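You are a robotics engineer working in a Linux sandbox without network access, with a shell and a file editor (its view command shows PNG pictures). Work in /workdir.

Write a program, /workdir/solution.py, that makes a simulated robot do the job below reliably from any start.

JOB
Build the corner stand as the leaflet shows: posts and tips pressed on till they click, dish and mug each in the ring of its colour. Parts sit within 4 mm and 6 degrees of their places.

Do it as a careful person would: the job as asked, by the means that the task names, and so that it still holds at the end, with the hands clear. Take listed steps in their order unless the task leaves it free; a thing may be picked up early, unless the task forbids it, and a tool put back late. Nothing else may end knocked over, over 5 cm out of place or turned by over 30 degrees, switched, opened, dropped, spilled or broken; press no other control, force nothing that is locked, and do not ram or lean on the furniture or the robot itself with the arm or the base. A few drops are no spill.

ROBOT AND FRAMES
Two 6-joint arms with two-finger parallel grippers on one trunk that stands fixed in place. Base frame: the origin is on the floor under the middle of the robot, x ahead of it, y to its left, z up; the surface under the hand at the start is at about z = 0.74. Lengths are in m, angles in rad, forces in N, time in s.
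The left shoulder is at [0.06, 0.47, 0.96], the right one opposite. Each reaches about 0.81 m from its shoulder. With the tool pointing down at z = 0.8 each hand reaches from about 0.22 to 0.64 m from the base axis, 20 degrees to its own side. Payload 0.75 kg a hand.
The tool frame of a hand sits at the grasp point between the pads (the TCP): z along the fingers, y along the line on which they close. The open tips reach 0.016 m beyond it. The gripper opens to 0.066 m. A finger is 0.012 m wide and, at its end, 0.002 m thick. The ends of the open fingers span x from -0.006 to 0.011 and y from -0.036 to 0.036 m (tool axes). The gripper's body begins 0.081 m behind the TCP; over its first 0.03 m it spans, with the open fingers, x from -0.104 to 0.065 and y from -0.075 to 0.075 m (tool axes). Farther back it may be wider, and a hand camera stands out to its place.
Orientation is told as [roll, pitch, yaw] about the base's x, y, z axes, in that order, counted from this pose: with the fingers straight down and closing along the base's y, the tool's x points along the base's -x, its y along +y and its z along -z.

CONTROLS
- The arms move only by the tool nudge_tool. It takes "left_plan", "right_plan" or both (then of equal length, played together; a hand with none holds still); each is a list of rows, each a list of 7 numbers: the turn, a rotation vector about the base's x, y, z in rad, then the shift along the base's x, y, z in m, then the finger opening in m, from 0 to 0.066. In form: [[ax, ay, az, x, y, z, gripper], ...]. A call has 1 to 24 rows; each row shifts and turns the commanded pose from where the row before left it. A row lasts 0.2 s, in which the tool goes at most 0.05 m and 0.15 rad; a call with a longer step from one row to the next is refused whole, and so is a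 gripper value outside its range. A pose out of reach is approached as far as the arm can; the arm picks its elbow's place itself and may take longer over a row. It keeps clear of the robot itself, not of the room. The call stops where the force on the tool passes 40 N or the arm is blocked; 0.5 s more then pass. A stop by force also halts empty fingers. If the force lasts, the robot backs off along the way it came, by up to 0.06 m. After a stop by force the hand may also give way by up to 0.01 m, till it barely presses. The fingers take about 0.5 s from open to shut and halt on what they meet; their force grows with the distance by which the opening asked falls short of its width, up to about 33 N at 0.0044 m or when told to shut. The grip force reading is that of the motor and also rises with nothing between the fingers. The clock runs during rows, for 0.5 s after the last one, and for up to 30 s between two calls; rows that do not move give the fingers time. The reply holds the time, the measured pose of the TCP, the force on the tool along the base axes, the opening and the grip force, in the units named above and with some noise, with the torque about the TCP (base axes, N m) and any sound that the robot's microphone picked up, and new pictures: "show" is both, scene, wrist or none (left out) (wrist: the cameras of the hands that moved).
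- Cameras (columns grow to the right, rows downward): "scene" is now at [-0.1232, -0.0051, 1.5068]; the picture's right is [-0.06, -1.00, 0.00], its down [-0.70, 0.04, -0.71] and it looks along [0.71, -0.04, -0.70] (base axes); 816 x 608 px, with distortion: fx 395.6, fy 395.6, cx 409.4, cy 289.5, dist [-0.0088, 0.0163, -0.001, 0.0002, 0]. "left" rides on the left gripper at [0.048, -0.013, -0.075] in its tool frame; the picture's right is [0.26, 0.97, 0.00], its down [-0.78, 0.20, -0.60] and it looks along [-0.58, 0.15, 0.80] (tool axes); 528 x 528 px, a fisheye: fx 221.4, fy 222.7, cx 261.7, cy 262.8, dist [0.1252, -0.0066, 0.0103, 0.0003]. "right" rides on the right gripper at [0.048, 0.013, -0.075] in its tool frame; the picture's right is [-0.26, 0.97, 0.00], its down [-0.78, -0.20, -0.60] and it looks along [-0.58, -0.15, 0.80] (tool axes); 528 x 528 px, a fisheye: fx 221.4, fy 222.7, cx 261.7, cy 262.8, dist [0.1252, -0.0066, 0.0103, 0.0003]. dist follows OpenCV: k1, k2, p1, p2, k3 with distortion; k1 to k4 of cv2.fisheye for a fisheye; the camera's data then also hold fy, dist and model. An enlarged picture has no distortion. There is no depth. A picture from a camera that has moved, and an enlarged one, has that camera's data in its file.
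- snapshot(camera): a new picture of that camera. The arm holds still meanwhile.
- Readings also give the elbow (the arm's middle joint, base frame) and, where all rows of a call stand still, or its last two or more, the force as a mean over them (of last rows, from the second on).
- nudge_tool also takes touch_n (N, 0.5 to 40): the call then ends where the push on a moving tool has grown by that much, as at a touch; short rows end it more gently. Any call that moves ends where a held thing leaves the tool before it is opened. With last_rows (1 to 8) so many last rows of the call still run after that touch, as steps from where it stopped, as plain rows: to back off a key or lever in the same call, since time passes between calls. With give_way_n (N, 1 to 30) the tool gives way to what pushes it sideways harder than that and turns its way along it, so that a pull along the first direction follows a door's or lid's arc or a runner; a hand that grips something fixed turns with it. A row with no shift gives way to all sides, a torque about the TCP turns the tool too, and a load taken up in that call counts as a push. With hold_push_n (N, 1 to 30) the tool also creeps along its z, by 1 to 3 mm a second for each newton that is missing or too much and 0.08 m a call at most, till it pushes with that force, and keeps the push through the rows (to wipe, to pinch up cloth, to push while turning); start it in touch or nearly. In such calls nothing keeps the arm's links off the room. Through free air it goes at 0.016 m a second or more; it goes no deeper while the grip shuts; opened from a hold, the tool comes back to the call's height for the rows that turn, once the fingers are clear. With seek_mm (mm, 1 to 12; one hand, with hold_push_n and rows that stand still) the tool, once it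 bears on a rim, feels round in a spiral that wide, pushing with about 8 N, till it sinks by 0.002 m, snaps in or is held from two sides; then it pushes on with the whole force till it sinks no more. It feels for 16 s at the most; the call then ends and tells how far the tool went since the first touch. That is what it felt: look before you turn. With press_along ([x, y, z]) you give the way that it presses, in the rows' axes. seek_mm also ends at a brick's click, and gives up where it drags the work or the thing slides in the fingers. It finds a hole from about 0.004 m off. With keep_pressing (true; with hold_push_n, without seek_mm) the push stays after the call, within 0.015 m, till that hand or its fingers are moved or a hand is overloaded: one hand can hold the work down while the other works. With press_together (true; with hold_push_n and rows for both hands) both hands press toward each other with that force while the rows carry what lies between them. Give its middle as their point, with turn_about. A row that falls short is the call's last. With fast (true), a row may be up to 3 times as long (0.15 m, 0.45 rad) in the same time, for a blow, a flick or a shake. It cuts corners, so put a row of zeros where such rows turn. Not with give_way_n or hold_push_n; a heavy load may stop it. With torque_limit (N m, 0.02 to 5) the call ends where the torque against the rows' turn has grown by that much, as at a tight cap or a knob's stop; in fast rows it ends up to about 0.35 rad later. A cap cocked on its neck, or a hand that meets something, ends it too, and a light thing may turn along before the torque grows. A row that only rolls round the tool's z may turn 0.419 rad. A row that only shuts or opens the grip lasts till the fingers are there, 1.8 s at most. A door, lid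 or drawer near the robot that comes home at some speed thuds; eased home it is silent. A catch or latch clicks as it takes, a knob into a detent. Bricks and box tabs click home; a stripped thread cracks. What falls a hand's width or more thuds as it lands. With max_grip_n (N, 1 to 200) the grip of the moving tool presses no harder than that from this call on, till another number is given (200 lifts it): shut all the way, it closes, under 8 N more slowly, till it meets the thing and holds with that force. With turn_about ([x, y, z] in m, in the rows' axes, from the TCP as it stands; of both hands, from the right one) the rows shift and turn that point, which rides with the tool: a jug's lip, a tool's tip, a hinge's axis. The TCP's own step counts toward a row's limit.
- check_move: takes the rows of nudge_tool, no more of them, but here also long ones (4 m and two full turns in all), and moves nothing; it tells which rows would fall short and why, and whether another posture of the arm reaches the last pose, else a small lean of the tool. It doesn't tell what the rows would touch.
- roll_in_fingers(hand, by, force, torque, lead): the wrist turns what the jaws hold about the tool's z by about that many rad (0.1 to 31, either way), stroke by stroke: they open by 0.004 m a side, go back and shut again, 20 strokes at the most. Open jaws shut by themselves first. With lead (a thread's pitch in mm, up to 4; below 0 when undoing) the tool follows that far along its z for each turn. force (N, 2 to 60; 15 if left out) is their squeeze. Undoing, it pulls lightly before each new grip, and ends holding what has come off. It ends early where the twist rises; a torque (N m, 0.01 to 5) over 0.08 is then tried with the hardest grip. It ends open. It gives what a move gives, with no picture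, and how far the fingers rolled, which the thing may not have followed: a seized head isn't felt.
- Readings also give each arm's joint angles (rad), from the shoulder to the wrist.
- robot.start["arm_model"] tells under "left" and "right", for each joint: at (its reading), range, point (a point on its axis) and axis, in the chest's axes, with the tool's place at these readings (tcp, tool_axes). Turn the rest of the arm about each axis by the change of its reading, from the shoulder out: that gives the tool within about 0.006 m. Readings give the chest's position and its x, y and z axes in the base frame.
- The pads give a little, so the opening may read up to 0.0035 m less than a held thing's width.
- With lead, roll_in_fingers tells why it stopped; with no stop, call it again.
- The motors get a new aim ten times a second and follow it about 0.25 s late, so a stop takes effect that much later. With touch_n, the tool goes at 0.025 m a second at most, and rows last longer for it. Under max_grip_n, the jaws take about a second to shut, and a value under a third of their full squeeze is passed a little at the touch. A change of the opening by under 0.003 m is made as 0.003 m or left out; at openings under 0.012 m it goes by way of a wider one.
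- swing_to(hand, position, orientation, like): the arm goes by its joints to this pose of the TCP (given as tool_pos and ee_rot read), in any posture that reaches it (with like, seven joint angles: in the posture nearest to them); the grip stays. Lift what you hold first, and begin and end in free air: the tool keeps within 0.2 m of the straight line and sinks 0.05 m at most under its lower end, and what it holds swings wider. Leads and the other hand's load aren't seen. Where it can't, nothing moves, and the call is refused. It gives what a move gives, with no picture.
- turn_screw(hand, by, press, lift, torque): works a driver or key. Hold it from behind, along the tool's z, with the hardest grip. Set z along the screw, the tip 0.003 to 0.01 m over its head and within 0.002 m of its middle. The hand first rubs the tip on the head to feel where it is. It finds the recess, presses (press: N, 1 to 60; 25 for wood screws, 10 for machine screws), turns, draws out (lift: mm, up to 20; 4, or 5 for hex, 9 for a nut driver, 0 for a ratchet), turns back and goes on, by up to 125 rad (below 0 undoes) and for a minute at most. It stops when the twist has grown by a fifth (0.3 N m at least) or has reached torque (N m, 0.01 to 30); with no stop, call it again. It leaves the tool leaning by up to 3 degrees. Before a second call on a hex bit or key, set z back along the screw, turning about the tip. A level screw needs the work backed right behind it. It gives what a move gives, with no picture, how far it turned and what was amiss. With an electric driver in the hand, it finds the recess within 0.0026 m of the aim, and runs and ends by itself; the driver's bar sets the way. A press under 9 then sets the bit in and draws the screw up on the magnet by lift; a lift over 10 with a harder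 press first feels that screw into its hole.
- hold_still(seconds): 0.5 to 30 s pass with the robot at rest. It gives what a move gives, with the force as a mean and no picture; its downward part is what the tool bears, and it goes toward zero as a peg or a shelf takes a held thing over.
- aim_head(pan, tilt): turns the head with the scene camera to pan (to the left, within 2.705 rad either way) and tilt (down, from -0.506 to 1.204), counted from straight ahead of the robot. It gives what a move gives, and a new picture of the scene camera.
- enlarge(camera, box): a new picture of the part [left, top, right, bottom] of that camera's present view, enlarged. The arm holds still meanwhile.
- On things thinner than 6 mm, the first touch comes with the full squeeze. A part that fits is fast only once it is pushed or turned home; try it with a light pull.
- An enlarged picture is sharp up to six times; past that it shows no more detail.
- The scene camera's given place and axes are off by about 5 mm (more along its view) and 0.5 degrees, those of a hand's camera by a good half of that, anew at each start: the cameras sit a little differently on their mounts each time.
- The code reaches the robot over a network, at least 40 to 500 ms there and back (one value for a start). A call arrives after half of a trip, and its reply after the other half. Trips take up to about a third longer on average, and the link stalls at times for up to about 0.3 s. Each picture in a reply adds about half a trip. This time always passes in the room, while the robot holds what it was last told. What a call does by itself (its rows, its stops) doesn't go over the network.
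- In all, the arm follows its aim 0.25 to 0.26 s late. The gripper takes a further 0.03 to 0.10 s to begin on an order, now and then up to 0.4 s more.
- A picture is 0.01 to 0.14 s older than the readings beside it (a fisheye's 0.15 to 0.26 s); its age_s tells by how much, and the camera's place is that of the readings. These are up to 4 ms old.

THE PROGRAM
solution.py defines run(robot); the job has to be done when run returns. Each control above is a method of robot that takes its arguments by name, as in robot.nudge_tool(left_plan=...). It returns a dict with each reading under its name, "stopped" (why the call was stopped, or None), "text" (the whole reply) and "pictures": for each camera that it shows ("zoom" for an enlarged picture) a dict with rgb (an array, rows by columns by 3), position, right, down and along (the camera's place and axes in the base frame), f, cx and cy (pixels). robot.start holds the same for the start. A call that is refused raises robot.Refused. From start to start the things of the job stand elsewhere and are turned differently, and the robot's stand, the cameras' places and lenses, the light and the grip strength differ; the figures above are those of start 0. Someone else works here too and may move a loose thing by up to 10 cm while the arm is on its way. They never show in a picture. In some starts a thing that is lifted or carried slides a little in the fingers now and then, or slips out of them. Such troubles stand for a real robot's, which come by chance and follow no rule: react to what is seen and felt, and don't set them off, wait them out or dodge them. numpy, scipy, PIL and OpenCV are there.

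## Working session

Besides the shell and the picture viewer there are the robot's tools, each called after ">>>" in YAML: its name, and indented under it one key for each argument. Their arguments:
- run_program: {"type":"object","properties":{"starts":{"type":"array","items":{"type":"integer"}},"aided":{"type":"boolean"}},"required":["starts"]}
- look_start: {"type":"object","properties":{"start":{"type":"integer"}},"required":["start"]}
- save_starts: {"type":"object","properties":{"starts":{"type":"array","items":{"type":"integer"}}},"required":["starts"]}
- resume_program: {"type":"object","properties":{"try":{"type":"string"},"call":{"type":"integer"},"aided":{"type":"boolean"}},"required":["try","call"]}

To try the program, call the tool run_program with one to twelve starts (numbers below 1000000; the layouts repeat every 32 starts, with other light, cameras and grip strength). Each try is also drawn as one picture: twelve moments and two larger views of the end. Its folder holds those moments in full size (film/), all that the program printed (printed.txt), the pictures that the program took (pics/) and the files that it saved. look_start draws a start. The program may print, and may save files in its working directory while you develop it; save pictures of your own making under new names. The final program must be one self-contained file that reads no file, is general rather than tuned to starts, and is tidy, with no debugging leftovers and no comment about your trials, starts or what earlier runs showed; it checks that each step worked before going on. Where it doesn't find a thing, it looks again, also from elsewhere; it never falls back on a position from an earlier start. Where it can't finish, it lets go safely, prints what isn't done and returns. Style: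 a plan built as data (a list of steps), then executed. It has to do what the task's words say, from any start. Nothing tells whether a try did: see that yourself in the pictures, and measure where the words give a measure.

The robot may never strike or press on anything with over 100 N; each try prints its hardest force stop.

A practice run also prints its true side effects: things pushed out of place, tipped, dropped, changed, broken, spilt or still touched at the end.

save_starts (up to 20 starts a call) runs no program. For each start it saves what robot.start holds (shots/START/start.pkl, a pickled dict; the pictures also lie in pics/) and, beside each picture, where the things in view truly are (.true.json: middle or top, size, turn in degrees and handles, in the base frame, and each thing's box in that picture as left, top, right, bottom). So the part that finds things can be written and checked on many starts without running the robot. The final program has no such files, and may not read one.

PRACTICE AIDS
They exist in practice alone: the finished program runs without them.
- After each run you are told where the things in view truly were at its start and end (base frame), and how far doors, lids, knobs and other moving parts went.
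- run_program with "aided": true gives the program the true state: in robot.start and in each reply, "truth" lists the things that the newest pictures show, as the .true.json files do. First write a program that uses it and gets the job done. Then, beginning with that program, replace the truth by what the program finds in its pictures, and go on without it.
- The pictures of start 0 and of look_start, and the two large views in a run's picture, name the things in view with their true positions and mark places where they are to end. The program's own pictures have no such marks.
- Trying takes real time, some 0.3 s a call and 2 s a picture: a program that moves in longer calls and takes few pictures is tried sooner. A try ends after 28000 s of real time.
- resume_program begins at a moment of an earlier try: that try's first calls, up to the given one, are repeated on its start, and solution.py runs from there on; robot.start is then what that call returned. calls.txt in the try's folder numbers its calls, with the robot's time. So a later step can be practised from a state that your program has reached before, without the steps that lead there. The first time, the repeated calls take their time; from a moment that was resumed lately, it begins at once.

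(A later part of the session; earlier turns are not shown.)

>>> run_program:
  starts: [0]

```text
start 0: the program ran to its end; ended at 58 s after 70 calls; force stops 0; side effects: none; picture: runs/005_start0/film.png
truly, at the start (base frame, m): marble stand base middle [0.444, -0.011, 0.756], turned -78.0 degrees; soap shelf middle [0.342, 0.22, 0.759], turned -90.0 degrees; mug shelf middle [0.512, 0.22, 0.758], turned -90.0 degrees; round soap dish middle [0.545, -0.211, 0.757], turned -87.0 degrees; tooth mug middle [0.668, -0.289, 0.777], turned -143.0 degrees; bamboo post middle [0.462, -0.203, 0.792], turned -87.0 degrees; bamboo post middle [0.465, -0.258, 0.792], turned -87.0 degrees; bamboo post middle [0.467, -0.313, 0.792], turned -87.0 degrees; bamboo post middle [0.397, -0.206, 0.792], turned -87.0 degrees; bamboo post middle [0.4, -0.261, 0.792], turned -87.0 degrees; bamboo post middle [0.403, -0.316, 0.792], turned -87.0 degrees; post tip middle [0.283, -0.27, 0.756], turned -163.0 degrees; post tip middle [0.359, -0.204, 0.756], turned 147.0 degrees; post tip middle [0.364, -0.324, 0.756], turned 146.0 degrees; black shelf tray middle [0.427, 0.22, 0.745], turned -90.0 degrees; black post tray middle [0.43, -0.26, 0.747], turned -87.0 degrees
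truly, at the end (base frame, m): marble stand base middle [0.444, -0.011, 0.756], turned -78.0 degrees; soap shelf middle [0.342, 0.22, 0.759], turned -90.0 degrees; mug shelf middle [0.512, 0.22, 0.758], turned -90.0 degrees; round soap dish middle [0.545, -0.211, 0.757], turned -87.0 degrees; tooth mug middle [0.668, -0.289, 0.777], turned -143.0 degrees; bamboo post middle [0.462, -0.203, 0.792], turned -87.0 degrees; bamboo post middle [0.465, -0.258, 0.792], turned -87.0 degrees; bamboo post middle [0.467, -0.313, 0.792], turned -87.0 degrees; bamboo post middle [0.397, -0.206, 0.792], turned -87.0 degrees; bamboo post middle [0.4, -0.261, 0.792], turned -87.0 degrees; bamboo post middle [0.403, -0.316, 0.792], turned -87.0 degrees; post tip middle [0.283, -0.27, 0.756], turned -163.0 degrees; post tip middle [0.359, -0.204, 0.756], turned 147.0 degrees; post tip middle [0.364, -0.324, 0.756], turned 146.0 degrees; black shelf tray middle [0.427, 0.22, 0.745], turned -90.0 degrees; black post tray middle [0.43, -0.26, 0.747], turned -87.0 degrees
 -1.6, 1.3] [0.826, 0.578, 0.0, 1.243, 0.003, 1.335, 0.815] None
ax2 -1 40.9 [0.3999, 0.101, 0.905] [0.009, 0.01, -0.008] [2.0, -2.3, 1.0] [0.826, 0.578, 0.0, 1.243, 0.003, 1.333, 0.815] None
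big ax0 1 41.6 [0.4168, 0.1021, 0.9026] [0.009, 0.01, -0.005] [-3.4, 4.1, 0.0] [0.799, 0.621, 0.0, 1.176, 0.002, 1.36, 0.792] None
big ax0 -1 42.4 [0.3999, 0.0989, 0.8938] [0.023, 0.025, -0.012] [4.2, -4.4, -0.1] [0.829, 0.609, 0.0, 1.225, 0.003, 1.34, 0.815] None
big ax0 -1 43.1 [0.3795, 0.0992, 0.8962] [0.023, 0.023, -0.012] [4.1, -4.0, -0.4] [0.859, 0.557, 0.0, 1.311, 0.003, 1.307, 0.845] None
big ax0 1 43.9 [0.3979, 0.1014, 0.9053] [0.009, 0.01, -0.005] [-2.8, 4.3, -0.8] [0.827, 0.571, 0.0, 1.253, 0.003, 1.33, 0.822] None
big ax1 1 44.7 [0.3991, 0.1199, 0.8959] [0.023, 0.025, -0.005] [5.0, -3.7, 0.1] [0.801, 0.55, 0.0, 1.323, 0.003, 1.302, 0.794] None
big ax1 -1 45.4 [0.3978, 0.1027, 0.9049] [0.007, 0.011, -0.012] [-3.3, 3.1, -1.3] [0.826, 0.569, 0.0, 1.258, 0.003, 1.326, 0.813] None
big ax1 -1 46.2 [0.3978, 0.082, 0.9048] [0.009, 0.011, -0.01] [-2.7, 4.2, -0.4] [0.853, 0.625, 0.0, 1.159, 0.003, 1.372, 0.841] None
big ax1 1 47.0 [0.3985, 0.1008, 0.8953] [0.023, 0.025, -0.005] [3.4, -3.9, 0.3] [0.827, 0.599, 0.0, 1.239, 0.003, 1.337, 0.82] None
big ax2 1 47.7 [0.3979, 0.1018, 0.9108] [0.028, 0.03, -0.005] [0.6, -0.2, -2.6] [0.827, 0.585, 0.0, 1.21, 0.003, 1.388, 0.82] None
big ax2 -1 48.5 [0.3995, 0.0999, 0.9032] [0.011, 0.014, -0.005] [1.4, -3.0, 0.2] [0.827, 0.585, 0.0, 1.237, 0.003, 1.339, 0.82] None
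big ax2 -1 49.3 [0.3998, 0.0995, 0.8903] [0.002, 0.005, -0.005] [0.6, -0.1, 1.0] [0.827, 0.59, 0.0, 1.272, 0.003, 1.285, 0.82] None
big ax2 1 50.0 [0.3962, 0.1034, 0.8932] [0.024, 0.026, -0.005] [-0.6, 1.3, -1.7] [0.827, 0.59, 0.0, 1.262, 0.003, 1.325, 0.82] None
hold 53.6 [0.3965, 0.1031, 0.8946] [0.023, 0.025, -0.005] [0.3, -0.3, -0.8] [0.827, 0.588, 0.0, 1.26, 0.003, 1.326, 0.82] None
up 55.0 [0.3998, 0.0999, 0.9696] [0.03, 0.03, -0.005] [0.7, 0.4, -1.1] [0.827, 0.565, 0.0, 1.045, 0.003, 1.573, 0.82] None
turn 58.1 [0.4016, 0.0996, 0.9754] [0.018, -0.024, 1.555] [3.9, -3.4, 1.3] [0.827, 0.56, 0.0, 1.035, -0.003, 1.576, 2.382] None
{'stopped': None, 'text': 'left hand would fall short: row 1 (row 1: the arm is stretched; short by 0.369 m and 0.0 rad; no clear posture reaches the last pose from here)', 'left hand would fall short': 'row 1 (row 1: the arm is stretched; short by 0.369 m and 0.0 rad; no clear posture reaches the last pose from here)', 'pictures': {}}
```

```bash
cd /workdir; head -54 runs/005_start0/printed.txt | cut -c1-170; ls runs/005_start0/pics; python3 -c "
from PIL import Image
import glob
fs=sorted(glob.glob('runs/005_start0/pics/*zoom.png'))
W=Image.new('RGB',(1632,606))
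for k,f in enumerate(fs): W.paste(Image.open(f).point(lambda v:int(255*(v/255)**0.6)),(816*k,0))
W.save('pics/t.png')"
```

```text
/workdir/runs/005_start0 ['.link', 'solution.py', 'printed.txt', 'pics'] 3.13.15 (main, Aug  5 2026, 12:25:43) [GCC 15.3.0] True
go 1.6 [0.3982, 0.1025, 0.8918] [0.024, 0.023, -0.003] [4.4, -4.0, 0.0] [0.827, 0.599, 0.0, 1.253, 0.0, 1.325, 0.822] None
dict_keys(['stopped', 'text', 'time', 'left_tool_pos', 'left_ee_rot', 'left_ft_force', 'left_torque', 'left_finger_gap', 'left_gripper_force', 'left_joint angles', 'left_
zero 2.4 [0.398, 0.1027, 0.8916] [0.024, 0.023, -0.005] [3.3, -4.6, -1.1] [0.827, 0.597, 0.0, 1.255, 0.002, 1.323, 0.82] None
zero 3.1 [0.3979, 0.1027, 0.8916] [0.024, 0.023, -0.005] [4.3, -4.1, 0.1] [0.827, 0.597, 0.0, 1.257, 0.002, 1.323, 0.82] None
zero 3.9 [0.3978, 0.1027, 0.8917] [0.024, 0.023, -0.005] [4.5, -3.9, -0.1] [0.827, 0.597, 0.0, 1.257, 0.002, 1.323, 0.82] None
ax0 1 4.7 [0.3979, 0.1027, 0.8919] [0.025, 0.023, -0.009] [1.3, -0.8, -2.0] [0.827, 0.595, 0.0, 1.257, 0.002, 1.323, 0.817] None
ax0 1 5.5 [0.3985, 0.1027, 0.8925] [0.023, 0.023, -0.009] [-1.3, 2.1, -1.3] [0.826, 0.595, 0.0, 1.255, 0.002, 1.325, 0.815] None
ax0 1 6.3 [0.3989, 0.1029, 0.8938] [0.023, 0.023, -0.009] [-0.6, 0.5, -1.8] [0.826, 0.595, 0.0, 1.25, 0.002, 1.328, 0.815] None
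ax0 1 7.1 [0.4, 0.1025, 0.8953] [0.021, 0.021, -0.009] [-1.0, 2.6, -1.4] [0.824, 0.595, 0.0, 1.244, 0.002, 1.332, 0.813] None
ax0 1 7.8 [0.4017, 0.1024, 0.8966] [0.019, 0.019, -0.009] [-1.9, 1.2, -0.6] [0.822, 0.595, 0.0, 1.241, 0.002, 1.332, 0.812] None
ax0 1 8.6 [0.4025, 0.1023, 0.8975] [0.018, 0.017, -0.009] [-2.7, 1.1, -2.2] [0.82, 0.595, 0.0, 1.237, 0.002, 1.333, 0.812] None
ax0 1 9.4 [0.4033, 0.102, 0.8989] [0.014, 0.016, -0.009] [-1.7, 1.5, -1.0] [0.82, 0.595, 0.0, 1.232, 0.002, 1.335, 0.81] None
ax0 1 10.1 [0.405, 0.1017, 0.9008] [0.012, 0.012, -0.009] [-3.4, 3.2, -1.0] [0.817, 0.595, 0.0, 1.225, 0.002, 1.339, 0.808] None
ax0 -1 10.9 [0.4052, 0.1016, 0.9011] [0.012, 0.012, -0.009] [-1.9, 0.5, 0.2] [0.817, 0.595, 0.0, 1.223, 0.002, 1.34, 0.808] None
ax0 -1 11.7 [0.4052, 0.1016, 0.9011] [0.012, 0.012, -0.009] [0.6, -1.1, 0.3] [0.817, 0.595, 0.0, 1.223, 0.002, 1.339, 0.808] None
ax0 -1 12.4 [0.4048, 0.1021, 0.9005] [0.014, 0.014, -0.009] [2.7, -2.8, 0.7] [0.817, 0.595, 0.0, 1.227, 0.002, 1.339, 0.808] None
ax0 -1 13.2 [0.4043, 0.1021, 0.9002] [0.014, 0.014, -0.009] [3.2, -2.8, 1.8] [0.817, 0.595, 0.0, 1.229, 0.002, 1.339, 0.808] None
ax0 -1 14.0 [0.4039, 0.1023, 0.8997] [0.014, 0.016, -0.009] [3.7, -3.1, 0.7] [0.819, 0.595, 0.0, 1.23, 0.002, 1.339, 0.808] None
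ax0 -1 14.8 [0.4021, 0.1017, 0.8987] [0.016, 0.018, -0.009] [2.9, -2.9, 0.8] [0.822, 0.595, 0.0, 1.234, 0.002, 1.337, 0.812] None
ax0 -1 15.5 [0.4016, 0.1016, 0.8983] [0.017, 0.018, -0.008] [2.9, -3.1, -0.2] [0.822, 0.595, 0.0, 1.236, 0.002, 1.335, 0.813] None
ax0 -1 16.3 [0.4006, 0.1019, 0.8975] [0.019, 0.019, -0.009] [2.7, -3.3, 0.0] [0.824, 0.595, 0.0, 1.239, 0.002, 1.335, 0.813] None
ax1 1 17.1 [0.3992, 0.1031, 0.895] [0.023, 0.023, -0.008] [4.1, -3.8, -0.8] [0.824, 0.593, 0.0, 1.25, 0.002, 1.33, 0.813] None
ax1 1 17.8 [0.3987, 0.1035, 0.8945] [0.024, 0.024, -0.008] [5.5, -4.7, -1.0] [0.824, 0.593, 0.0, 1.251, 0.002, 1.33, 0.815] None
ax1 1 18.6 [0.3989, 0.1039, 0.8942] [0.024, 0.024, -0.008] [4.4, -4.4, -0.9] [0.824, 0.593, 0.0, 1.253, 0.002, 1.33, 0.815] None
ax1 1 19.4 [0.3983, 0.1044, 0.8947] [0.024, 0.024, -0.008] [5.1, -5.2, -1.1] [0.824, 0.59, 0.0, 1.257, 0.002, 1.33, 0.813] None
ax1 1 20.1 [0.3985, 0.105, 0.8941] [0.024, 0.024, -0.008] [4.6, -5.2, -0.2] [0.822, 0.588, 0.0, 1.262, 0.002, 1.326, 0.813] None
ax1 1 20.9 [0.3982, 0.1058, 0.8944] [0.024, 0.024, -0.008] [4.0, -5.4, 0.3] [0.822, 0.586, 0.0, 1.265, 0.002, 1.325, 0.812] None
ax1 1 21.7 [0.3982, 0.1072, 0.8951] [0.023, 0.024, -0.007] [3.3, -4.1, -0.2] [0.82, 0.581, 0.0, 1.271, 0.002, 1.323, 0.81] None
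ax1 1 22.4 [0.398, 0.1077, 0.8947] [0.023, 0.024, -0.008] [4.7, -4.9, -0.9] [0.819, 0.579, 0.0, 1.276, 0.002, 1.321, 0.81] None
ax1 -1 23.2 [0.398, 0.1079, 0.8947] [0.023, 0.024, -0.008] [2.3, -2.3, -0.9] [0.819, 0.579, 0.0, 1.276, 0.002, 1.321, 0.81] None
ax1 -1 23.9 [0.398, 0.1079, 0.8949] [0.023, 0.024, -0.008] [1.5, -2.5, -1.6] [0.819, 0.579, 0.0, 1.276, 0.002, 1.321, 0.81] None
ax1 -1 24.7 [0.398, 0.1078, 0.8951] [0.023, 0.023, -0.008] [2.2, -2.1, -1.3] [0.819, 0.579, 0.0, 1.276, 0.002, 1.321, 0.81] None
ax1 -1 25.5 [0.3979, 0.1077, 0.8954] [0.023, 0.023, -0.007] [0.5, -0.3, -0.5] [0.82, 0.578, 0.0, 1.274, 0.002, 1.321, 0.81] None
ax1 -1 26.3 [0.3979, 0.1075, 0.8956] [0.021, 0.022, -0.009] [0.7, -0.2, -1.6] [0.82, 0.578, 0.0, 1.274, 0.002, 1.321, 0.81] None
ax1 -1 27.0 [0.398, 0.1063, 0.8971] [0.019, 0.021, -0.009] [-1.2, 2.2, -1.7] [0.82, 0.578, 0.0, 1.269, 0.002, 1.323, 0.812] None
ax1 -1 27.8 [0.3986, 0.1052, 0.899] [0.017, 0.019, -0.009] [-2.5, 1.9, -1.8] [0.822, 0.578, 0.0, 1.262, 0.002, 1.326, 0.812] None
ax1 -1 28.6 [0.3982, 0.104, 0.9] [0.016, 0.017, -0.009] [-2.0, 2.6, -1.8] [0.824, 0.578, 0.0, 1.26, 0.002, 1.328, 0.813] None
ax2 1 29.4 [0.398, 0.104, 0.9004] [0.017, 0.02, -0.009] [-1.6, 1.6, -0.9] [0.824, 0.578, 0.0, 1.258, 0.002, 1.332, 0.813] None
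ax2 1 30.1 [0.3985, 0.1037, 0.9015] [0.016, 0.017, -0.009] [-2.6, 2.2, -1.0] [0.824, 0.578, 0.0, 1.255, 0.002, 1.333, 0.813] None
ax2 1 30.9 [0.3991, 0.1029, 0.9031] [0.014, 0.016, -0.009] [-1.8, 2.4, -1.6] [0.824, 0.578, 0.0, 1.248, 0.002, 1.337, 0.813] None
ax2 1 31.7 [0.3989, 0.1027, 0.9039] [0.014, 0.016, -0.009] [-2.4, 1.8, -0.7] [0.826, 0.578, 0.0, 1.246, 0.002, 1.34, 0.815] None
ax2 1 32.4 [0.3988, 0.1025, 0.904] [0.014, 0.016, -0.009] [-1.6, 2.0, -1.6] [0.826, 0.578, 0.0, 1.246, 0.002, 1.34, 0.815] None
ax2 1 33.2 [0.3985, 0.1029, 0.9042] [0.016, 0.017, -0.009] [-1.4, 2.1, -1.3] [0.826, 0.578, 0.0, 1.244, 0.002, 1.344, 0.815] None
ax2 1 34.0 [0.3986, 0.1027, 0.9046] [0.016, 0.017, -0.009] [-2.2, 2.0, -0.6] [0.826, 0.578, 0.0, 1.244, 0.002, 1.344, 0.815] None
ax2 1 34.7 [0.3988, 0.1023, 0.9059] [0.016, 0.017, -0.009] [-1.5, 2.0, -1.2] [0.826, 0.578, 0.0, 1.239, 0.002, 1.349, 0.815] None
ax2 -1 35.5 [0.3988, 0.1022, 0.9061] [0.016, 0.017, -0.009] [-0.5, 0.0, -0.3] [0.826, 0.578, 0.0, 1.239, 0.003, 1.349, 0.815] None
ax2 -1 36.3 [0.3989, 0.1021, 0.9062] [0.016, 0.017, -0.009] [-0.1, 0.5, -0.6] [0.826, 0.578, 0.0, 1.239, 0.003, 1.349, 0.815] None
ax2 -1 37.0 [0.3991, 0.102, 0.9062] [0.014, 0.016, -0.009] [1.0, -0.7, 0.2] [0.826, 0.578, 0.0, 1.239, 0.003, 1.346, 0.815] None
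ax2 -1 37.8 [0.3991, 0.102, 0.9062] [0.014, 0.016, -0.009] [0.6, -0.9, 0.2] [0.826, 0.578, 0.0, 1.239, 0.003, 1.346, 0.815] None
ax2 -1 38.6 [0.3997, 0.1012, 0.9057] [0.011, 0.012, -0.008] [1.7, -1.1, 0.4] [0.826, 0.578, 0.0, 1.241, 0.003, 1.339, 0.815] None
ax2 -1 39.3 [0.3997, 0.1012, 0.9057] [0.011, 0.012, -0.008] [-0.1, -0.6, 0.4] [0.826, 0.578, 0.0, 1.241, 0.003, 1.339, 0.815] None
ax2 -1 40.1 [0.3999, 0.101, 0.9051] [0.009, 0.01, -0.008] [1.6, -1.6, 1.3] [0.826, 0.578, 0.0, 1.243, 0.003, 1.335, 0.815] None
ax2 -1 40.9 [0.3999, 0.101, 0.905] [0.009, 0.01, -0.008] [2.0, -2.3, 1.0] [0.826, 0.578, 0.0, 1.243, 0.003, 1.333, 0.815] None
000_left.json
000_left.png
000_right.json
000_right.png
000_scene.json
000_scene.png
077_zoom.json
077_zoom.png
079_zoom.json
079_zoom.png
```

View /workdir/pics/t.png

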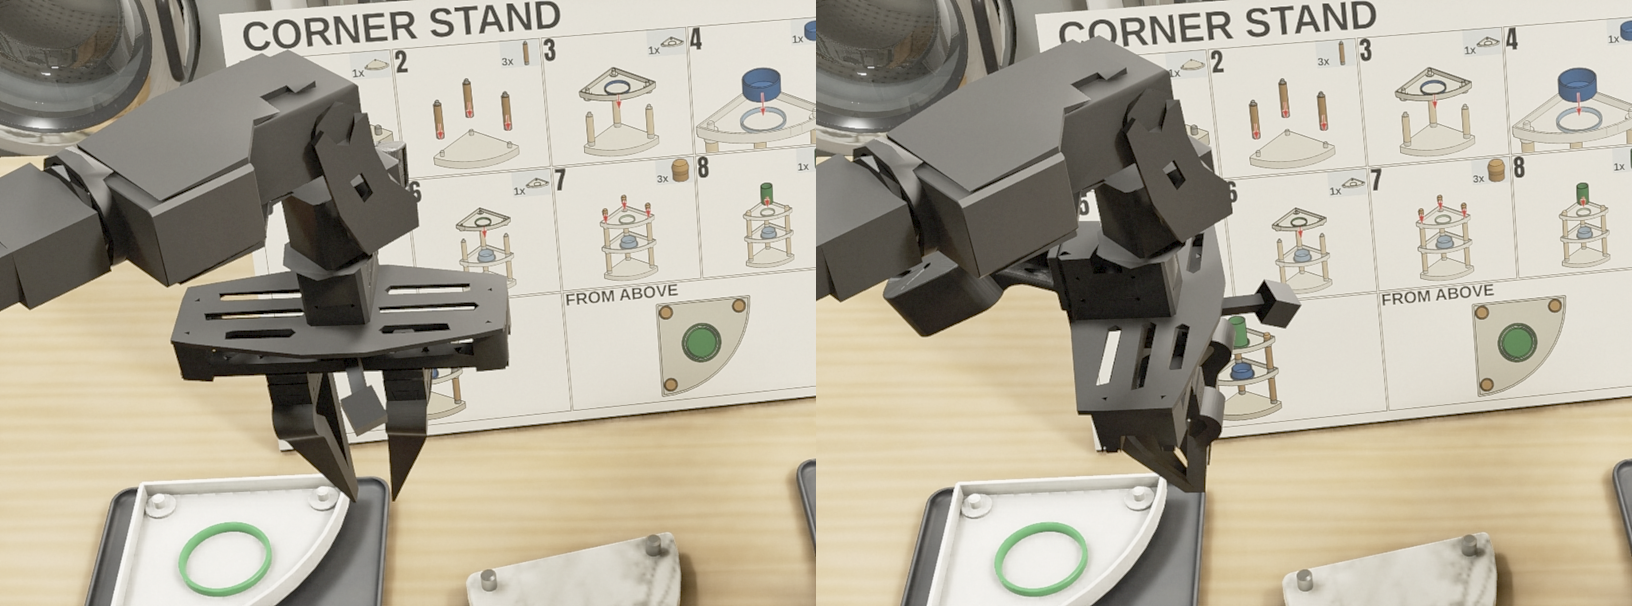

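```bash
cd /workdir; df -h . | tail -1; mkdir -p dev; cat > dev/devlib.py <<'EOF'
import numpy as np, pickle, json, os
from scipy.spatial.transform import Rotation as Rot
np.set_printoptions(precision=4, suppress=True, linewidth=170)
R0 = np.diag([-1.0, 1.0, -1.0])
def rv(v): return Rot.from_rotvec(v).as_matrix()
def lg(R): return Rot.from_matrix(R).as_rotvec()
def rx(a): return rv([a,0,0])
def ry(a): return rv([0,a,0])
def rz(a): return rv([0,0,a])
def from_rpy(e): return Rot.from_euler('xyz', e).as_matrix() @ R0
def to_rpy(R): return Rot.from_matrix(R @ R0).as_euler('xyz')
SIDE = {'left':1, 'right':-1}
def fk(hand, q, frames=False):
    s = SIDE[hand]; p = np.array([0.06, 0.47*s, 0.96]); pts=[]; axs=[]
    pts.append(p.copy()); axs.append(np.array([0,0,-s*1.0]))
    R = rz(-s*q[0]); pts.append(p.copy()); axs.append(R[:,1])
    R = R @ ry(q[1]); p = p + R @ [0.05955,0,0.3]; pts.append(p.copy()); axs.append(R[:,1])
    R = R @ ry(q[2]-np.pi/2); p = p + R @ [0.3,0,0]; pts.append(p.copy()); axs.append(-s*R[:,0])
    R = R @ rx(-s*q[3]); pts.append(p.copy()); axs.append(R[:,1])
    R = R @ ry(q[4]); pts.append(p.copy()); axs.append(-s*R[:,0])
    R = R @ rx(-s*q[5]); p = p + R @ [0.1997,0,0]
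    R = R @ np.array([[0,0,1.],[0,1,0],[-1,0,0]])
    if frames: return p, R, np.array(pts), np.array(axs)
    return p, R
def jac(hand, q):
    p,R,pts,axs = fk(hand,q,True)
    return np.vstack([np.cross(axs, p-pts).T, axs.T])
def ik(hand, p, R, q):
    q = np.array(q, float)
    for _ in range(60):
        p0,Rr = fk(hand,q); e = np.r_[p-p0, lg(R@Rr.T)]
        if np.abs(e).max()<1e-7: break
        J = jac(hand,q); dq = np.linalg.solve(J.T@J+1e-6*np.eye(6), J.T@e)
        q += dq*min(1,0.3/np.abs(dq).max())
    return q
def joints(r, hand): return np.delete(np.array(r[hand+'_joint angles']),2)
def pose(r, hand): return np.array(r[hand+'_tool_pos']), from_rpy(r[hand+'_ee_rot'])
def lean_rot(az, tilt, roll=0.0): return rz(az) @ ry(-tilt) @ R0 @ rz(roll)
class Cam:
    def __init__(s, d):
        s.p = np.array(d['position'],float); s.R = np.array([d['right'],d['down'],d['along']],float)
        u,_,v = np.linalg.svd(s.R); s.R = u@v
        s.f = np.array([d['f'], d.get('fy', d['f'])]); s.c = np.array([d['cx'], d['cy']])
        s.k = d.get('dist'); s.model = d.get('model'); s.rgb = d.get('rgb')
    def moved(s, dp, dw):
        import copy; c = copy.copy(s); c.p = s.p+dp; c.R = s.R @ rv(dw).T; return c
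    def proj(s, P):
        X = (np.asarray(P)-s.p) @ s.R.T
        if s.model=='fisheye':
            r = np.hypot(X[...,0],X[...,1]); t = np.arctan2(r,X[...,2]); t2=t*t; k=s.k
            td = t*(1+t2*(k[0]+t2*(k[1]+t2*(k[2]+t2*k[3]))))
            xy = X[...,:2]*(td/np.maximum(r,1e-9))[...,None]
        else:
            xy = X[...,:2]/X[...,2:]
            if s.model=='radial':
                k=s.k; x,y=xy[...,0],xy[...,1]; r2=x*x+y*y; g=1+r2*(k[0]+r2*(k[1]+r2*k[4]))
                xy=np.stack([x*g+2*k[2]*x*y+k[3]*(r2+2*x*x), y*g+k[2]*(r2+2*y*y)+2*k[3]*x*y],-1)
        return xy*s.f+s.c
    def ray(s, uv):
        xy=(np.asarray(uv,float)-s.c)/s.f
        if s.model=='fisheye':
            td=np.hypot(xy[...,0],xy[...,1]); t=td.copy(); k=s.k
            for _ in range(20):
                t2=t*t; t=t-(t*(1+t2*(k[0]+t2*(k[1]+t2*(k[2]+t2*k[3]))))-td)/(1+t2*(3*k[0]+t2*(5*k[1]+t2*(7*k[2]+9*t2*k[3]))))
            X=np.concatenate([xy*(np.sin(t)/np.maximum(td,1e-9))[...,None],np.cos(t)[...,None]],-1)
        else:
            if s.model=='radial':
                k=s.k; u=xy.copy()
                for _ in range(8):
                    x,y=u[...,0],u[...,1]; r2=x*x+y*y; g=1+r2*(k[0]+r2*(k[1]+r2*k[4]))
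                    u=u+xy-np.stack([x*g+2*k[2]*x*y+k[3]*(r2+2*x*x), y*g+k[2]*(r2+2*y*y)+2*k[3]*x*y],-1)
                xy=u
            X=np.concatenate([xy,np.ones_like(xy[...,:1])],-1); X/=np.linalg.norm(X,axis=-1,keepdims=True)
        return X@s.R
    def onz(s, uv, z):
        d=s.ray(uv); return s.p+d*((z-s.p[2])/d[...,2:])
class Rec:
    """wraps the robot and logs calls + replies (pictures as png bytes)"""
    def __init__(s, robot, name='log.pkl'):
        s._r=robot; s.start=robot.start; s.Refused=robot.Refused; s._f=open(name,'wb'); s.n=0
        s._put('start',{},robot.start)
    def _put(s,name,kw,r):
        import cv2
        r=dict(r); r['pictures']={k:{**v,'rgb':cv2.imencode('.jpg',v['rgb'],[1,97])[1]} for k,v in r.get('pictures',{}).items()}
        pickle.dump((name,kw,r),s._f); s._f.flush()
    def __getattr__(s,name):
        def call(**kw):
            r=getattr(s._r,name)(**kw); s.n+=1; s._put(name,kw,r); return r
        return call
def load(path):
    import cv2
    out=[]
    with open(path,'rb') as f:
        while True:
            try: n,kw,r=pickle.load(f)
            except EOFError: break
            for v in r['pictures'].values(): v['rgb']=cv2.imdecode(v['rgb'],1)
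            out.append((n,kw,r))
    return out
def corners(t):
    c=np.array(t['centre']); s=np.array(t['size'])/2
    g=np.array([[a,b,d] for a in(-1,1) for b in(-1,1) for d in(-1,1)])*s
    return c+g@rz(np.radians(t['yaw'])).T
def box_pnp(cam, things, shape):
    from scipy.optimize import least_squares
    ts=[t for t in things if t['tilt']==0 and 'tray' not in t['name'] and min(t['box'][:2])>0 and t['box'][2]<shape[1]-1 and t['box'][3]<shape[0]-1]
    if len(ts)<3: return None
    C=np.array([corners(t) for t in ts]); B=np.array([t['box'] for t in ts],float)
    def res(x):
        uv=cam.moved(x[:3],x[3:]).proj(C)
        return (np.concatenate([uv.min(1),uv.max(1)],1)-B).ravel()
    o=least_squares(res,np.zeros(6),loss='soft_l1',x_scale=0.01)
    return o.x, np.sqrt(np.mean(o.fun**2)), len(ts), o.fun.reshape(-1,4).mean(0)
EOF
cat > dev/t1.py <<'EOF'
from devlib import *
for s in range(0,32,3):
    st=pickle.load(open(f'../shots/{s}/start.pkl','rb'))
    for h in ('left','right'):
        q=np.delete(st['arm_model'][h]['at'],2); p,R=fk(h,q); pm,Rm=pose(st,h)
        c=Cam(st['pictures'][h])
        o=box_pnp(c,json.load(open(f'../shots/{s}/pics/000_{h}.true.json'))['things'],(528,528))
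        print(s,h,'fk',(p-pm)*1e3,np.degrees(lg(R@Rm.T)).round(2),'| true-read',None if o is None else ((o[0][:3]*1e3).round(1),np.degrees(o[0][3:]).round(2),round(o[1],2),o[2]))
    c=Cam(st['pictures']['scene']); o=box_pnp(c,json.load(open(f'../shots/{s}/pics/000_scene.true.json'))['things'],(608,816))
    print('   scene',(o[0][:3]*1e3).round(1),np.degrees(o[0][3:]).round(2),o[1:])
EOF
cd dev; python3 t1.py
```

```text
/dev/vda        252G  1.6G   80G   2% /Traceback (most recent call last):
  File "/workdir/dev/t1.py", line 7, in <module>
    o=box_pnp(c,json.load(open(f'../shots/{s}/pics/000_{h}.true.json'))['things'],(528,528))
  File "/workdir/dev/devlib.py", line 106, in box_pnp
    ts=[t for t in things if t['tilt']==0 and 'tray' not in t['name'] and min(t['box'][:2])>0 and t['box'][2]<shape[1]-1 and t['box'][3]<shape[0]-1]
                                                                              ~^^^^^^^
KeyError: 'box'
```

```bash
cd /workdir/dev; sed -i "s/if t\['tilt'\]==0 and 'tray'/if 'box' in t and t['tilt']==0 and 'tray'/" devlib.py; python3 t1.py
```

```text
0 left fk [-0.0704  0.0818 -0.0359] [ 0.03  0.03 -0.1 ] | true-read (array([-5.4,  9.9,  2.3]), array([-3.17,  1.5 , -1.86]), np.float64(11.39), 11)
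0 right fk [ 0.0522  0.2454 -0.0321] [-0.02  0.1   0.06] | true-read (array([ 6. , 11.3, 12.2]), array([-1.65,  0.37, -1.35]), np.float64(2.51), 11)
   scene [ 14.4 -26.7  23.5] [1.32 1.14 1.32] (np.float64(2.7349672572453136), 14, array([-1.5904, -1.5292,  2.3381,  1.5916]))
3 left fk [-0.0282  0.0398 -0.0817] [ 0.03  0.08 -0.07] | true-read (array([-0.2, -0.7,  1.2]), array([-1.77, -0.04,  0.66]), np.float64(6.15), 11)
3 right fk [-0.0093  0.0203  0.1368] [ 0.03 -0.    0.07] | true-read None
   scene [23.8  8.9 19.9] [ 0.12  2.2  -1.03] (np.float64(2.398582732814328), 14, array([-1.0978, -1.542 ,  1.0443,  2.4832]))
6 left fk [-0.1023  0.0382  0.0948] [ 0.02 -0.01  0.02] | true-read (array([ 5.9, -2.4,  6.8]), array([-1.34,  2.71, -1.67]), np.float64(6.7), 9)
6 right fk [-0.0643 -0.0677 -0.014 ] [0.05 0.04 0.07] | true-read (array([23.4, 18.7, 27.6]), array([ 0.98,  4.84, -4.92]), np.float64(2.77), 11)
   scene [28.2 -1.3 37.9] [-0.31  2.86  0.27] (np.float64(3.5218094169495373), 14, array([-1.0225, -1.7227,  0.9163,  3.6417]))
9 left fk [ 0.0082 -0.0038  0.1402] [-0.03  0.01 -0.02] | true-read (array([-15.3,   5.3,  -4.2]), array([ 0.21, -2.54,  1.31]), np.float64(8.33), 7)
9 right fk [-0.2198  0.0018 -0.0664] [-0.05  0.11 -0.01] | true-read (array([14.4,  6.7,  9.1]), array([-1.22,  2.91,  0.31]), np.float64(3.67), 11)
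   scene [28.   5.9 31.1] [ 0.28  2.77 -0.21] (np.float64(3.573338037070954), 14, array([-1.0087, -2.3128,  0.8735,  3.2028]))
12 left fk [-0.0817 -0.0724  0.3525] [ 0.02  0.05 -0.03] | true-read (array([ 5.9,  3.8, -6.2]), array([3.04, 0.54, 0.08]), np.float64(5.13), 11)
12 right fk [-0.1754 -0.1055  0.3079] [ 0.05  0.02 -0.02] | true-read (array([10.3, 14.2, 17. ]), array([-3.9 ,  2.21, -2.65]), np.float64(3.22), 10)
   scene [21.6 -0.2 31.2] [-0.09  2.02  0.07] (np.float64(3.549855368785124), 14, array([-1.5811, -1.3747,  1.4559,  3.2582]))
15 left fk [-0.0473 -0.2454  0.0357] [ 0.06  0.04 -0.07] | true-read (array([11.3,  0.3, 16. ]), array([-3.69,  5.57,  5.93]), np.float64(8.48), 10)
15 right fk [-0.4635 -0.2686  0.0563] [0.02 0.04 0.02] | true-read (array([26.1, -3. , 19.6]), array([-0.59,  6.92,  0.58]), np.float64(9.06), 12)
   scene [  7.1 -15.6  34.2] [0.5  0.67 0.76] (np.float64(2.8627127338378013), 14, array([-1.1823, -1.4304,  1.4158,  2.7544]))
18 left fk [-0.2268 -0.1133  0.0209] [-0.02  0.04 -0.03] | true-read (array([  6.2, -10.4,  16. ]), array([-0.59,  2.82,  2.06]), np.float64(8.29), 6)
18 right fk [0.0599 0.0544 0.065 ] [ 0.02  0.02 -0.02] | true-read (array([ 8. , 10.2, 20.8]), array([0.06, 2.53, 0.78]), np.float64(6.59), 12)
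   scene [ 29.2 -11.6  43.6] [0.77 3.18 0.54] (np.float64(2.9120959201347554), 14, array([-1.1375, -1.2677,  1.3498,  2.8977]))
21 left fk [0.0062 0.0381 0.2297] [ 0.02  0.02 -0.09] | true-read (array([-6.2, -6.5,  7. ]), array([1.4 , 0.31, 0.63]), np.float64(9.43), 9)
21 right fk [ 0.1389 -0.0789  0.0666] [0.04 0.   0.07] | true-read (array([ 9.2, -6.7,  1.7]), array([1.75, 3.08, 0.47]), np.float64(7.09), 8)
   scene [27.2 -4.7 24.3] [ 0.02  2.33 -0.13] (np.float64(3.1947668597968475), 14, array([-1.306 , -1.3317,  1.7   ,  2.8644]))
24 left fk [-0.0254  0.0654  0.2089] [-0.01  0.02 -0.08] | true-read (array([29.4,  1.1, 12.6]), array([0.65, 4.85, 1.91]), np.float64(8.01), 10)
24 right fk [ 0.0641 -0.0411 -0.0193] [-0.01  0.08  0.01] | true-read (array([19.9,  8.3, 25.8]), array([-1.62,  5.43, -2.6 ]), np.float64(13.67), 13)
   scene [21.9  8.7 15.6] [-1.01  1.92 -0.53] (np.float64(2.9590345138403937), 14, array([-1.269 , -1.5455,  2.1077,  2.4496]))
27 left fk [-0.1097  0.0679  0.0119] [ 0.06  0.05 -0.02] | true-read (array([-0.1, -1.1,  8.4]), array([0.71, 2.06, 1.47]), np.float64(5.4), 11)
27 right fk [-0.0469  0.0598 -0.0016] [0.04 0.07 0.06] | true-read (array([1.9, 6.4, 2.7]), array([-5.08, -0.62, -1.99]), np.float64(2.69), 10)
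   scene [42.   5.6 55. ] [-0.17  3.3  -0.11] (np.float64(3.936391959282422), 14, array([-1.6377, -1.5985,  1.012 ,  4.1098]))
30 left fk [-0.3242  0.0157  0.1172] [-0.01  0.05  0.  ] | true-read (array([-52.7, -21.9, -25.5]), array([ 0.53, -6.61, -1.16]), np.float64(11.89), 7)
30 right fk [-0.0331  0.0512  0.1043] [0.04 0.02 0.05] | true-read (array([14.2, 15.5, 22. ]), array([1.24, 3.5 , 1.19]), np.float64(8.78), 12)
   scene [31.2 -3.2 30.8] [-0.5   2.4  -0.63] (np.float64(4.5925068584214195), 13, array([-0.8869, -1.5114,  0.9251,  4.975 ]))
```

```bash
cd /workdir; cat >> dev/devlib.py <<'EOF'
class RawArm:
    def __init__(s, robot, hand):
        s.robot, s.h = robot, hand; s.r = robot.start; s.p, s.R = pose(s.r, hand); s.g = s.r[hand+'_finger_gap']; s.g=min(s.g,0.066)
        s.qc = ik(hand, s.p, s.R, joints(s.r, hand))
    def to(s, p, R, g=None, n=None, step=0.04, still=0, **kw):
        if g is not None: s.g = g
        d = np.array(p)-s.p; w = lg(R@s.R.T)
        n = n or max(1,int(np.ceil(max(np.linalg.norm(d)/step, np.linalg.norm(w)/0.13))))
        rows=[[*map(float,w/n),*map(float,d/n),float(s.g)]]*n+[[0,0,0,0,0,0,float(s.g)]]*still
        for i in range(0,len(rows),24):
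            s.r = s.robot.nudge_tool(**{s.h+'_plan':rows[i:i+24]}, **kw)
        s.p, s.R = np.array(p,float), R; s.qc = ik(s.h, s.p, s.R, joints(s.r, s.h))
        return s.r
    def q(s):
        p,R = pose(s.r,s.h); return ik(s.h,p,R,joints(s.r,s.h))
def az_to(hand,p): return np.arctan2(p[1]-0.47*SIDE[hand], p[0]-0.06)
EOF
cat > solution.py <<'EOF'
import sys; sys.path.insert(0,'/workdir/dev')
from devlib import *
def run(robot):
    robot = Rec(robot)
    rng=np.random.default_rng(0); data=[]
    for h,pts in (('left',[([0.45,0.08,0.93],0.5),([0.36,0.25,0.9],0.0)]),('right',[([0.42,-0.2,0.95],0.3)])):
        a=RawArm(robot,h)
        for p,t in pts:
            a.to(p,lean_rot(az_to(h,p),t)); q0=a.qc.copy()
            for k in range(45):
                amp=[0.05,0.02,0.008][k%3]
                qn = (q0 if k%3==0 else a.qc)+rng.uniform(-1,1,6)*amp
                before=a.q(); qc0=a.qc.copy()
                r=a.to(*fk(h,qn),still=1 if k%2 else 0)
                data.append((h,qc0,before,a.qc.copy(),a.q(),r[h+'_ft_force'],r[h+'_torque'],r['time'],k%2))
        p=[0.3,0.42*SIDE[h],1.05]; a.to(p,lean_rot(az_to(h,p),0))
    pickle.dump(data,open('fric.pkl','wb'))
EOF
```

```text
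(no output)
```

>>> run_program:
  starts: [0,4,9]

```text
start 0: the program ran to its end; ended at 132 s after 140 calls; force stops 0; side effects: none; picture: runs/006_start0/film.png
truly, at the start (base frame, m): marble stand base middle [0.444, -0.011, 0.756], turned -78.0 degrees; soap shelf middle [0.342, 0.22, 0.759], turned -90.0 degrees; mug shelf middle [0.512, 0.22, 0.758], turned -90.0 degrees; round soap dish middle [0.545, -0.211, 0.757], turned -87.0 degrees; tooth mug middle [0.668, -0.289, 0.777], turned -143.0 degrees; bamboo post middle [0.462, -0.203, 0.792], turned -87.0 degrees; bamboo post middle [0.465, -0.258, 0.792], turned -87.0 degrees; bamboo post middle [0.467, -0.313, 0.792], turned -87.0 degrees; bamboo post middle [0.397, -0.206, 0.792], turned -87.0 degrees; bamboo post middle [0.4, -0.261, 0.792], turned -87.0 degrees; bamboo post middle [0.403, -0.316, 0.792], turned -87.0 degrees; post tip middle [0.283, -0.27, 0.756], turned -163.0 degrees; post tip middle [0.359, -0.204, 0.756], turned 147.0 degrees; post tip middle [0.364, -0.324, 0.756], turned 146.0 degrees; black shelf tray middle [0.427, 0.22, 0.745], turned -90.0 degrees; black post tray middle [0.43, -0.26, 0.747], turned -87.0 degrees
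truly, at the end (base frame, m): marble stand base middle [0.444, -0.011, 0.756], turned -78.0 degrees; soap shelf middle [0.342, 0.22, 0.759], turned -90.0 degrees; mug shelf middle [0.512, 0.22, 0.758], turned -90.0 degrees; round soap dish middle [0.545, -0.211, 0.757], turned -87.0 degrees; tooth mug middle [0.668, -0.289, 0.777], turned -143.0 degrees; bamboo post middle [0.462, -0.203, 0.792], turned -87.0 degrees; bamboo post middle [0.465, -0.258, 0.792], turned -87.0 degrees; bamboo post middle [0.467, -0.313, 0.792], turned -87.0 degrees; bamboo post middle [0.397, -0.206, 0.792], turned -87.0 degrees; bamboo post middle [0.4, -0.261, 0.792], turned -87.0 degrees; bamboo post middle [0.403, -0.316, 0.792], turned -87.0 degrees; post tip middle [0.283, -0.27, 0.756], turned -163.0 degrees; post tip middle [0.359, -0.204, 0.756], turned 147.0 degrees; post tip middle [0.364, -0.324, 0.756], turned 146.0 degrees; black post tray middle [0.43, -0.26, 0.747], turned -87.0 degrees; black shelf tray middle [0.427, 0.22, 0.745], turned -90.0 degrees

start 4: the program ran to its end; ended at 171 s after 140 calls; force stops 0; side effects: none; picture: runs/006_start4/film.png
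truly, at the start (base frame, m): marble stand base middle [0.448, 0.189, 0.756], turned -88.0 degrees; soap shelf middle [0.366, 0.397, 0.759], turned -90.0 degrees; mug shelf middle [0.536, 0.398, 0.758], turned -90.0 degrees; round soap dish middle [0.563, -0.017, 0.757], turned -90.0 degrees; tooth mug middle [0.563, -0.103, 0.782], turned -90.0 degrees; bamboo post middle [0.48, -0.005, 0.792], turned -90.0 degrees; bamboo post middle [0.48, -0.06, 0.792], turned -90.0 degrees; bamboo post middle [0.48, -0.115, 0.792], turned -90.0 degrees; bamboo post middle [0.415, -0.005, 0.792], turned -90.0 degrees; bamboo post middle [0.415, -0.06, 0.792], turned -90.0 degrees; bamboo post middle [0.415, -0.115, 0.792], turned -90.0 degrees; post tip middle [0.3, 0.054, 0.751], turned -54.0 degrees; post tip middle [0.482, 0.062, 0.751], turned 176.0 degrees; post tip middle [0.319, 0.004, 0.756], turned -92.0 degrees; black post tray middle [0.445, -0.06, 0.747], turned -90.0 degrees; black shelf tray middle [0.451, 0.397, 0.745], turned -90.0 degrees
truly, at the end (base frame, m): marble stand base middle [0.448, 0.189, 0.756], turned -88.0 degrees; soap shelf middle [0.366, 0.397, 0.759], turned -90.0 degrees; mug shelf middle [0.536, 0.398, 0.758], turned -90.0 degrees; round soap dish middle [0.563, -0.017, 0.757], turned -90.0 degrees; tooth mug middle [0.563, -0.103, 0.782], turned -90.0 degrees; bamboo post middle [0.48, -0.005, 0.792], turned -90.0 degrees; bamboo post middle [0.48, -0.06, 0.792], turned -90.0 degrees; bamboo post middle [0.48, -0.115, 0.792], turned -90.0 degrees; bamboo post middle [0.415, -0.005, 0.792], turned -90.0 degrees; bamboo post middle [0.415, -0.06, 0.792], turned -90.0 degrees; bamboo post middle [0.415, -0.115, 0.792], turned -90.0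 degrees; post tip middle [0.3, 0.054, 0.751], turned -54.0 degrees; post tip middle [0.482, 0.062, 0.751], turned 176.0 degrees; post tip middle [0.319, 0.004, 0.756], turned -92.0 degrees; black shelf tray middle [0.451, 0.397, 0.745], turned -90.0 degrees

start 9: the program ran to its end; ended at 133 s after 140 calls; force stops 0; side effects: none; picture: runs/006_start9/film.png
truly, at the start (base frame, m): marble stand base middle [0.44, 0.098, 0.756], turned -98.0 degrees; soap shelf middle [0.368, 0.302, 0.759], turned -87.0 degrees; mug shelf middle [0.538, 0.31, 0.758], turned -87.0 degrees; round soap dish middle [0.583, -0.146, 0.757], turned 178.0 degrees; tooth mug middle [0.675, -0.214, 0.777], turned -96.0 degrees; bamboo post middle [0.48, -0.105, 0.792], turned -90.0 degrees; bamboo post middle [0.48, -0.16, 0.792], turned -90.0 degrees; bamboo post middle [0.48, -0.215, 0.792], turned -90.0 degrees; bamboo post middle [0.415, -0.105, 0.792], turned -90.0 degrees; bamboo post middle [0.415, -0.16, 0.792], turned -90.0 degrees; bamboo post middle [0.415, -0.215, 0.792], turned -90.0 degrees; post tip middle [0.489, -0.035, 0.751], turned -24.0 degrees; post tip middle [0.289, -0.077, 0.756], turned 2.0 degrees; post tip middle [0.294, -0.214, 0.756], turned -123.0 degrees; black post tray middle [0.445, -0.16, 0.747], turned -90.0 degrees; black shelf tray middle [0.453, 0.306, 0.745], turned -87.0 degrees
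truly, at the end (base frame, m): marble stand base middle [0.44, 0.098, 0.756], turned -98.0 degrees; soap shelf middle [0.368, 0.302, 0.759], turned -87.0 degrees; mug shelf middle [0.538, 0.31, 0.758], turned -87.0 degrees; round soap dish middle [0.583, -0.146, 0.757], turned 178.0 degrees; tooth mug middle [0.675, -0.214, 0.777], turned -96.0 degrees; bamboo post middle [0.48, -0.105, 0.792], turned -90.0 degrees; bamboo post middle [0.48, -0.16, 0.792], turned -90.0 degrees; bamboo post middle [0.48, -0.215, 0.792], turned -90.0 degrees; bamboo post middle [0.415, -0.105, 0.792], turned -90.0 degrees; bamboo post middle [0.415, -0.16, 0.792], turned -90.0 degrees; bamboo post middle [0.415, -0.215, 0.792], turned -90.0 degrees; post tip middle [0.489, -0.035, 0.751], turned -24.0 degrees; post tip middle [0.289, -0.077, 0.756], turned 2.0 degrees; post tip middle [0.294, -0.214, 0.756], turned -123.0 degrees; black shelf tray middle [0.453, 0.306, 0.745], turned -87.0 degrees; black post tray middle [0.445, -0.16, 0.747], turned -90.0 degrees
```

```bash
cd /workdir/dev; python3 -c "import matplotlib; print(matplotlib.__version__)"; cat > t2.py <<'EOF'
from devlib import *
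import cv2
W=np.full((3*300,6*300,3),255,np.uint8)
for i,s in enumerate((0,4,9)):
    D=pickle.load(open(f'../runs/006_start{s}/fric.pkl','rb'))
    for g in range(3):
        d=D[45*g:45*g+45]
        qc0,q0,qc,q=[np.array([x[k] for x in d]) for k in (1,2,3,4)]
        e=qc-q; dq=q-q0; u=qc-q0
        out=[]
        for j in range(6):
            up=dq[:,j]>0.004; dn=dq[:,j]<-0.004
            out.append('%5.1f(%3.1f) %5.1f(%3.1f)'%(e[up,j].mean()*1e3,e[up,j].std()*1e3,e[dn,j].mean()*1e3,e[dn,j].std()*1e3))
            for a,b,st in zip(u[:,j],dq[:,j],[x[8] for x in d]):
                cv2.circle(W,(int(j*300+150+a*3000),int(i*300+150-b*3000)),2,[(255,0,0),(0,160,0),(0,0,255)][g],-1) if abs(a)<0.05 and abs(b)<0.05 else None
        print(s,g,' | '.join(out))
        tau=np.array([jac(x[0],x[4]).T@np.r_[x[5],x[6]] for x in d])
        print('     kp',[ '%.0f(%.1f)'%(np.polyfit(e[:,j],-tau[:,j],1)[0], 1e3*np.std(e[:,j]-np.polyval(np.polyfit(-tau[:,j],e[:,j],1),-tau[:,j]))) for j in range(6)])
for k in range(6):
    for i in range(3):
        cv2.line(W,(k*300,i*300+150),(k*300+300,i*300+150),(200,200,200)); cv2.line(W,(k*300+150,i*300),(k*300+150,i*300+300),(200,200,200)); cv2.line(W,(k*300,i*300+300),(k*300+300,i*300),(200,200,200))
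cv2.imwrite('../pics/t.png',W)
EOF
python3 t2.py
```

```text
0 0  10.7(2.3)   8.8(1.9) |  11.6(3.2) -18.2(3.0) |  11.0(5.2)  -1.8(6.9) | -34.3(2.5) -39.6(4.6) | -14.8(4.9) -21.6(4.6) |  35.9(4.5)  36.1(4.2)
     kp ['8(2.3)', '38(9.9)', '88(4.8)', '3(4.2)', '1(5.6)', '0(4.3)']
0 1  11.4(2.5)   7.9(3.2) |  22.3(2.0)  -2.3(3.2) |  12.4(4.2)  -1.4(4.4) | -20.7(3.4) -26.3(2.4) | -21.3(5.4) -29.7(4.6) |  26.1(4.3)  20.6(4.2)
     kp ['5(3.3)', '21(8.7)', '79(4.3)', '9(3.7)', '-10(5.8)', '1(4.7)']
0 2   4.2(1.3)   1.1(2.3) |   6.0(1.6) -19.0(4.3) |   0.2(5.6) -10.4(4.0) |  -3.7(2.3)  -8.5(3.3) |   3.3(3.7)  -2.2(4.5) |   7.2(4.4)   4.9(4.0)
     kp ['3(2.6)', '20(8.6)', '65(5.1)', '5(3.5)', '24(4.8)', '1(4.0)']
4 0   9.1(1.8)   6.3(1.7) |   9.1(2.0) -19.4(1.7) |  -3.7(3.1) -13.6(4.7) | -27.2(3.4) -28.6(4.6) |  -0.3(3.5)  -4.6(2.7) |  27.3(6.0)  27.8(4.2)
     kp ['19(2.4)', '37(7.9)', '90(3.8)', '-2(4.1)', '6(4.5)', '1(4.6)']
4 1  11.4(1.4)   8.4(1.7) |  15.5(0.8)  -7.6(2.1) |  -0.6(2.5) -12.0(2.3) | -15.7(2.9) -20.4(3.4) |  -4.3(2.7) -10.3(3.6) |  21.0(4.4)  17.2(3.0)
     kp ['18(2.4)', '27(7.3)', '85(3.2)', '2(3.7)', '-21(4.0)', '0(4.3)']
4 2  10.9(1.3)   6.5(2.3) |  11.6(1.2) -12.6(2.2) |   2.4(3.3) -13.0(2.5) | -23.3(3.1) -29.4(4.0) |  -7.0(3.1) -11.6(3.6) |  27.3(3.6)  22.7(4.4)
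     kp ['2(3.2)', '28(8.0)', '102(3.1)', '6(4.6)', '27(3.9)', '-1(5.1)']
9 0   7.9(2.0)   6.1(2.3) |   6.9(2.7) -24.3(4.0) |   4.5(3.1)  -1.5(6.4) | -25.2(4.8) -31.3(3.7) |  -1.5(3.1)  -8.3(3.3) |  24.2(5.1)  23.6(4.1)
     kp ['15(2.5)', '34(9.1)', '88(3.9)', '2(5.1)', '34(4.2)', '0(4.6)']
9 1   9.1(1.6)   5.5(2.7) |  17.8(3.4) -10.1(1.3) |   4.8(3.4)  -6.9(4.0) | -15.7(2.8) -19.1(2.4) |  -6.3(3.9) -10.6(3.3) |  16.4(4.3)  13.0(3.5)
     kp ['11(2.6)', '25(8.3)', '83(3.5)', '9(2.9)', '-9(3.8)', '-0(4.3)']
9 2   8.8(1.8)   6.4(2.6) |   7.7(2.5) -15.0(3.4) |   6.5(2.5)  -4.1(1.8) | -16.7(3.8) -22.8(3.7) |  -5.9(3.2) -12.7(3.4) |  19.3(4.3)  17.6(3.1)
     kp ['1(2.7)', '25(7.4)', '112(3.4)', '4(4.5)', '61(3.8)', '1(4.1)']Traceback (most recent call last):
  File "<string>", line 1, in <module>
    import matplotlib; print(matplotlib.__version__)
    ^^^^^^^^^^^^^^^^^
ModuleNotFoundError: No module named 'matplotlib'
```

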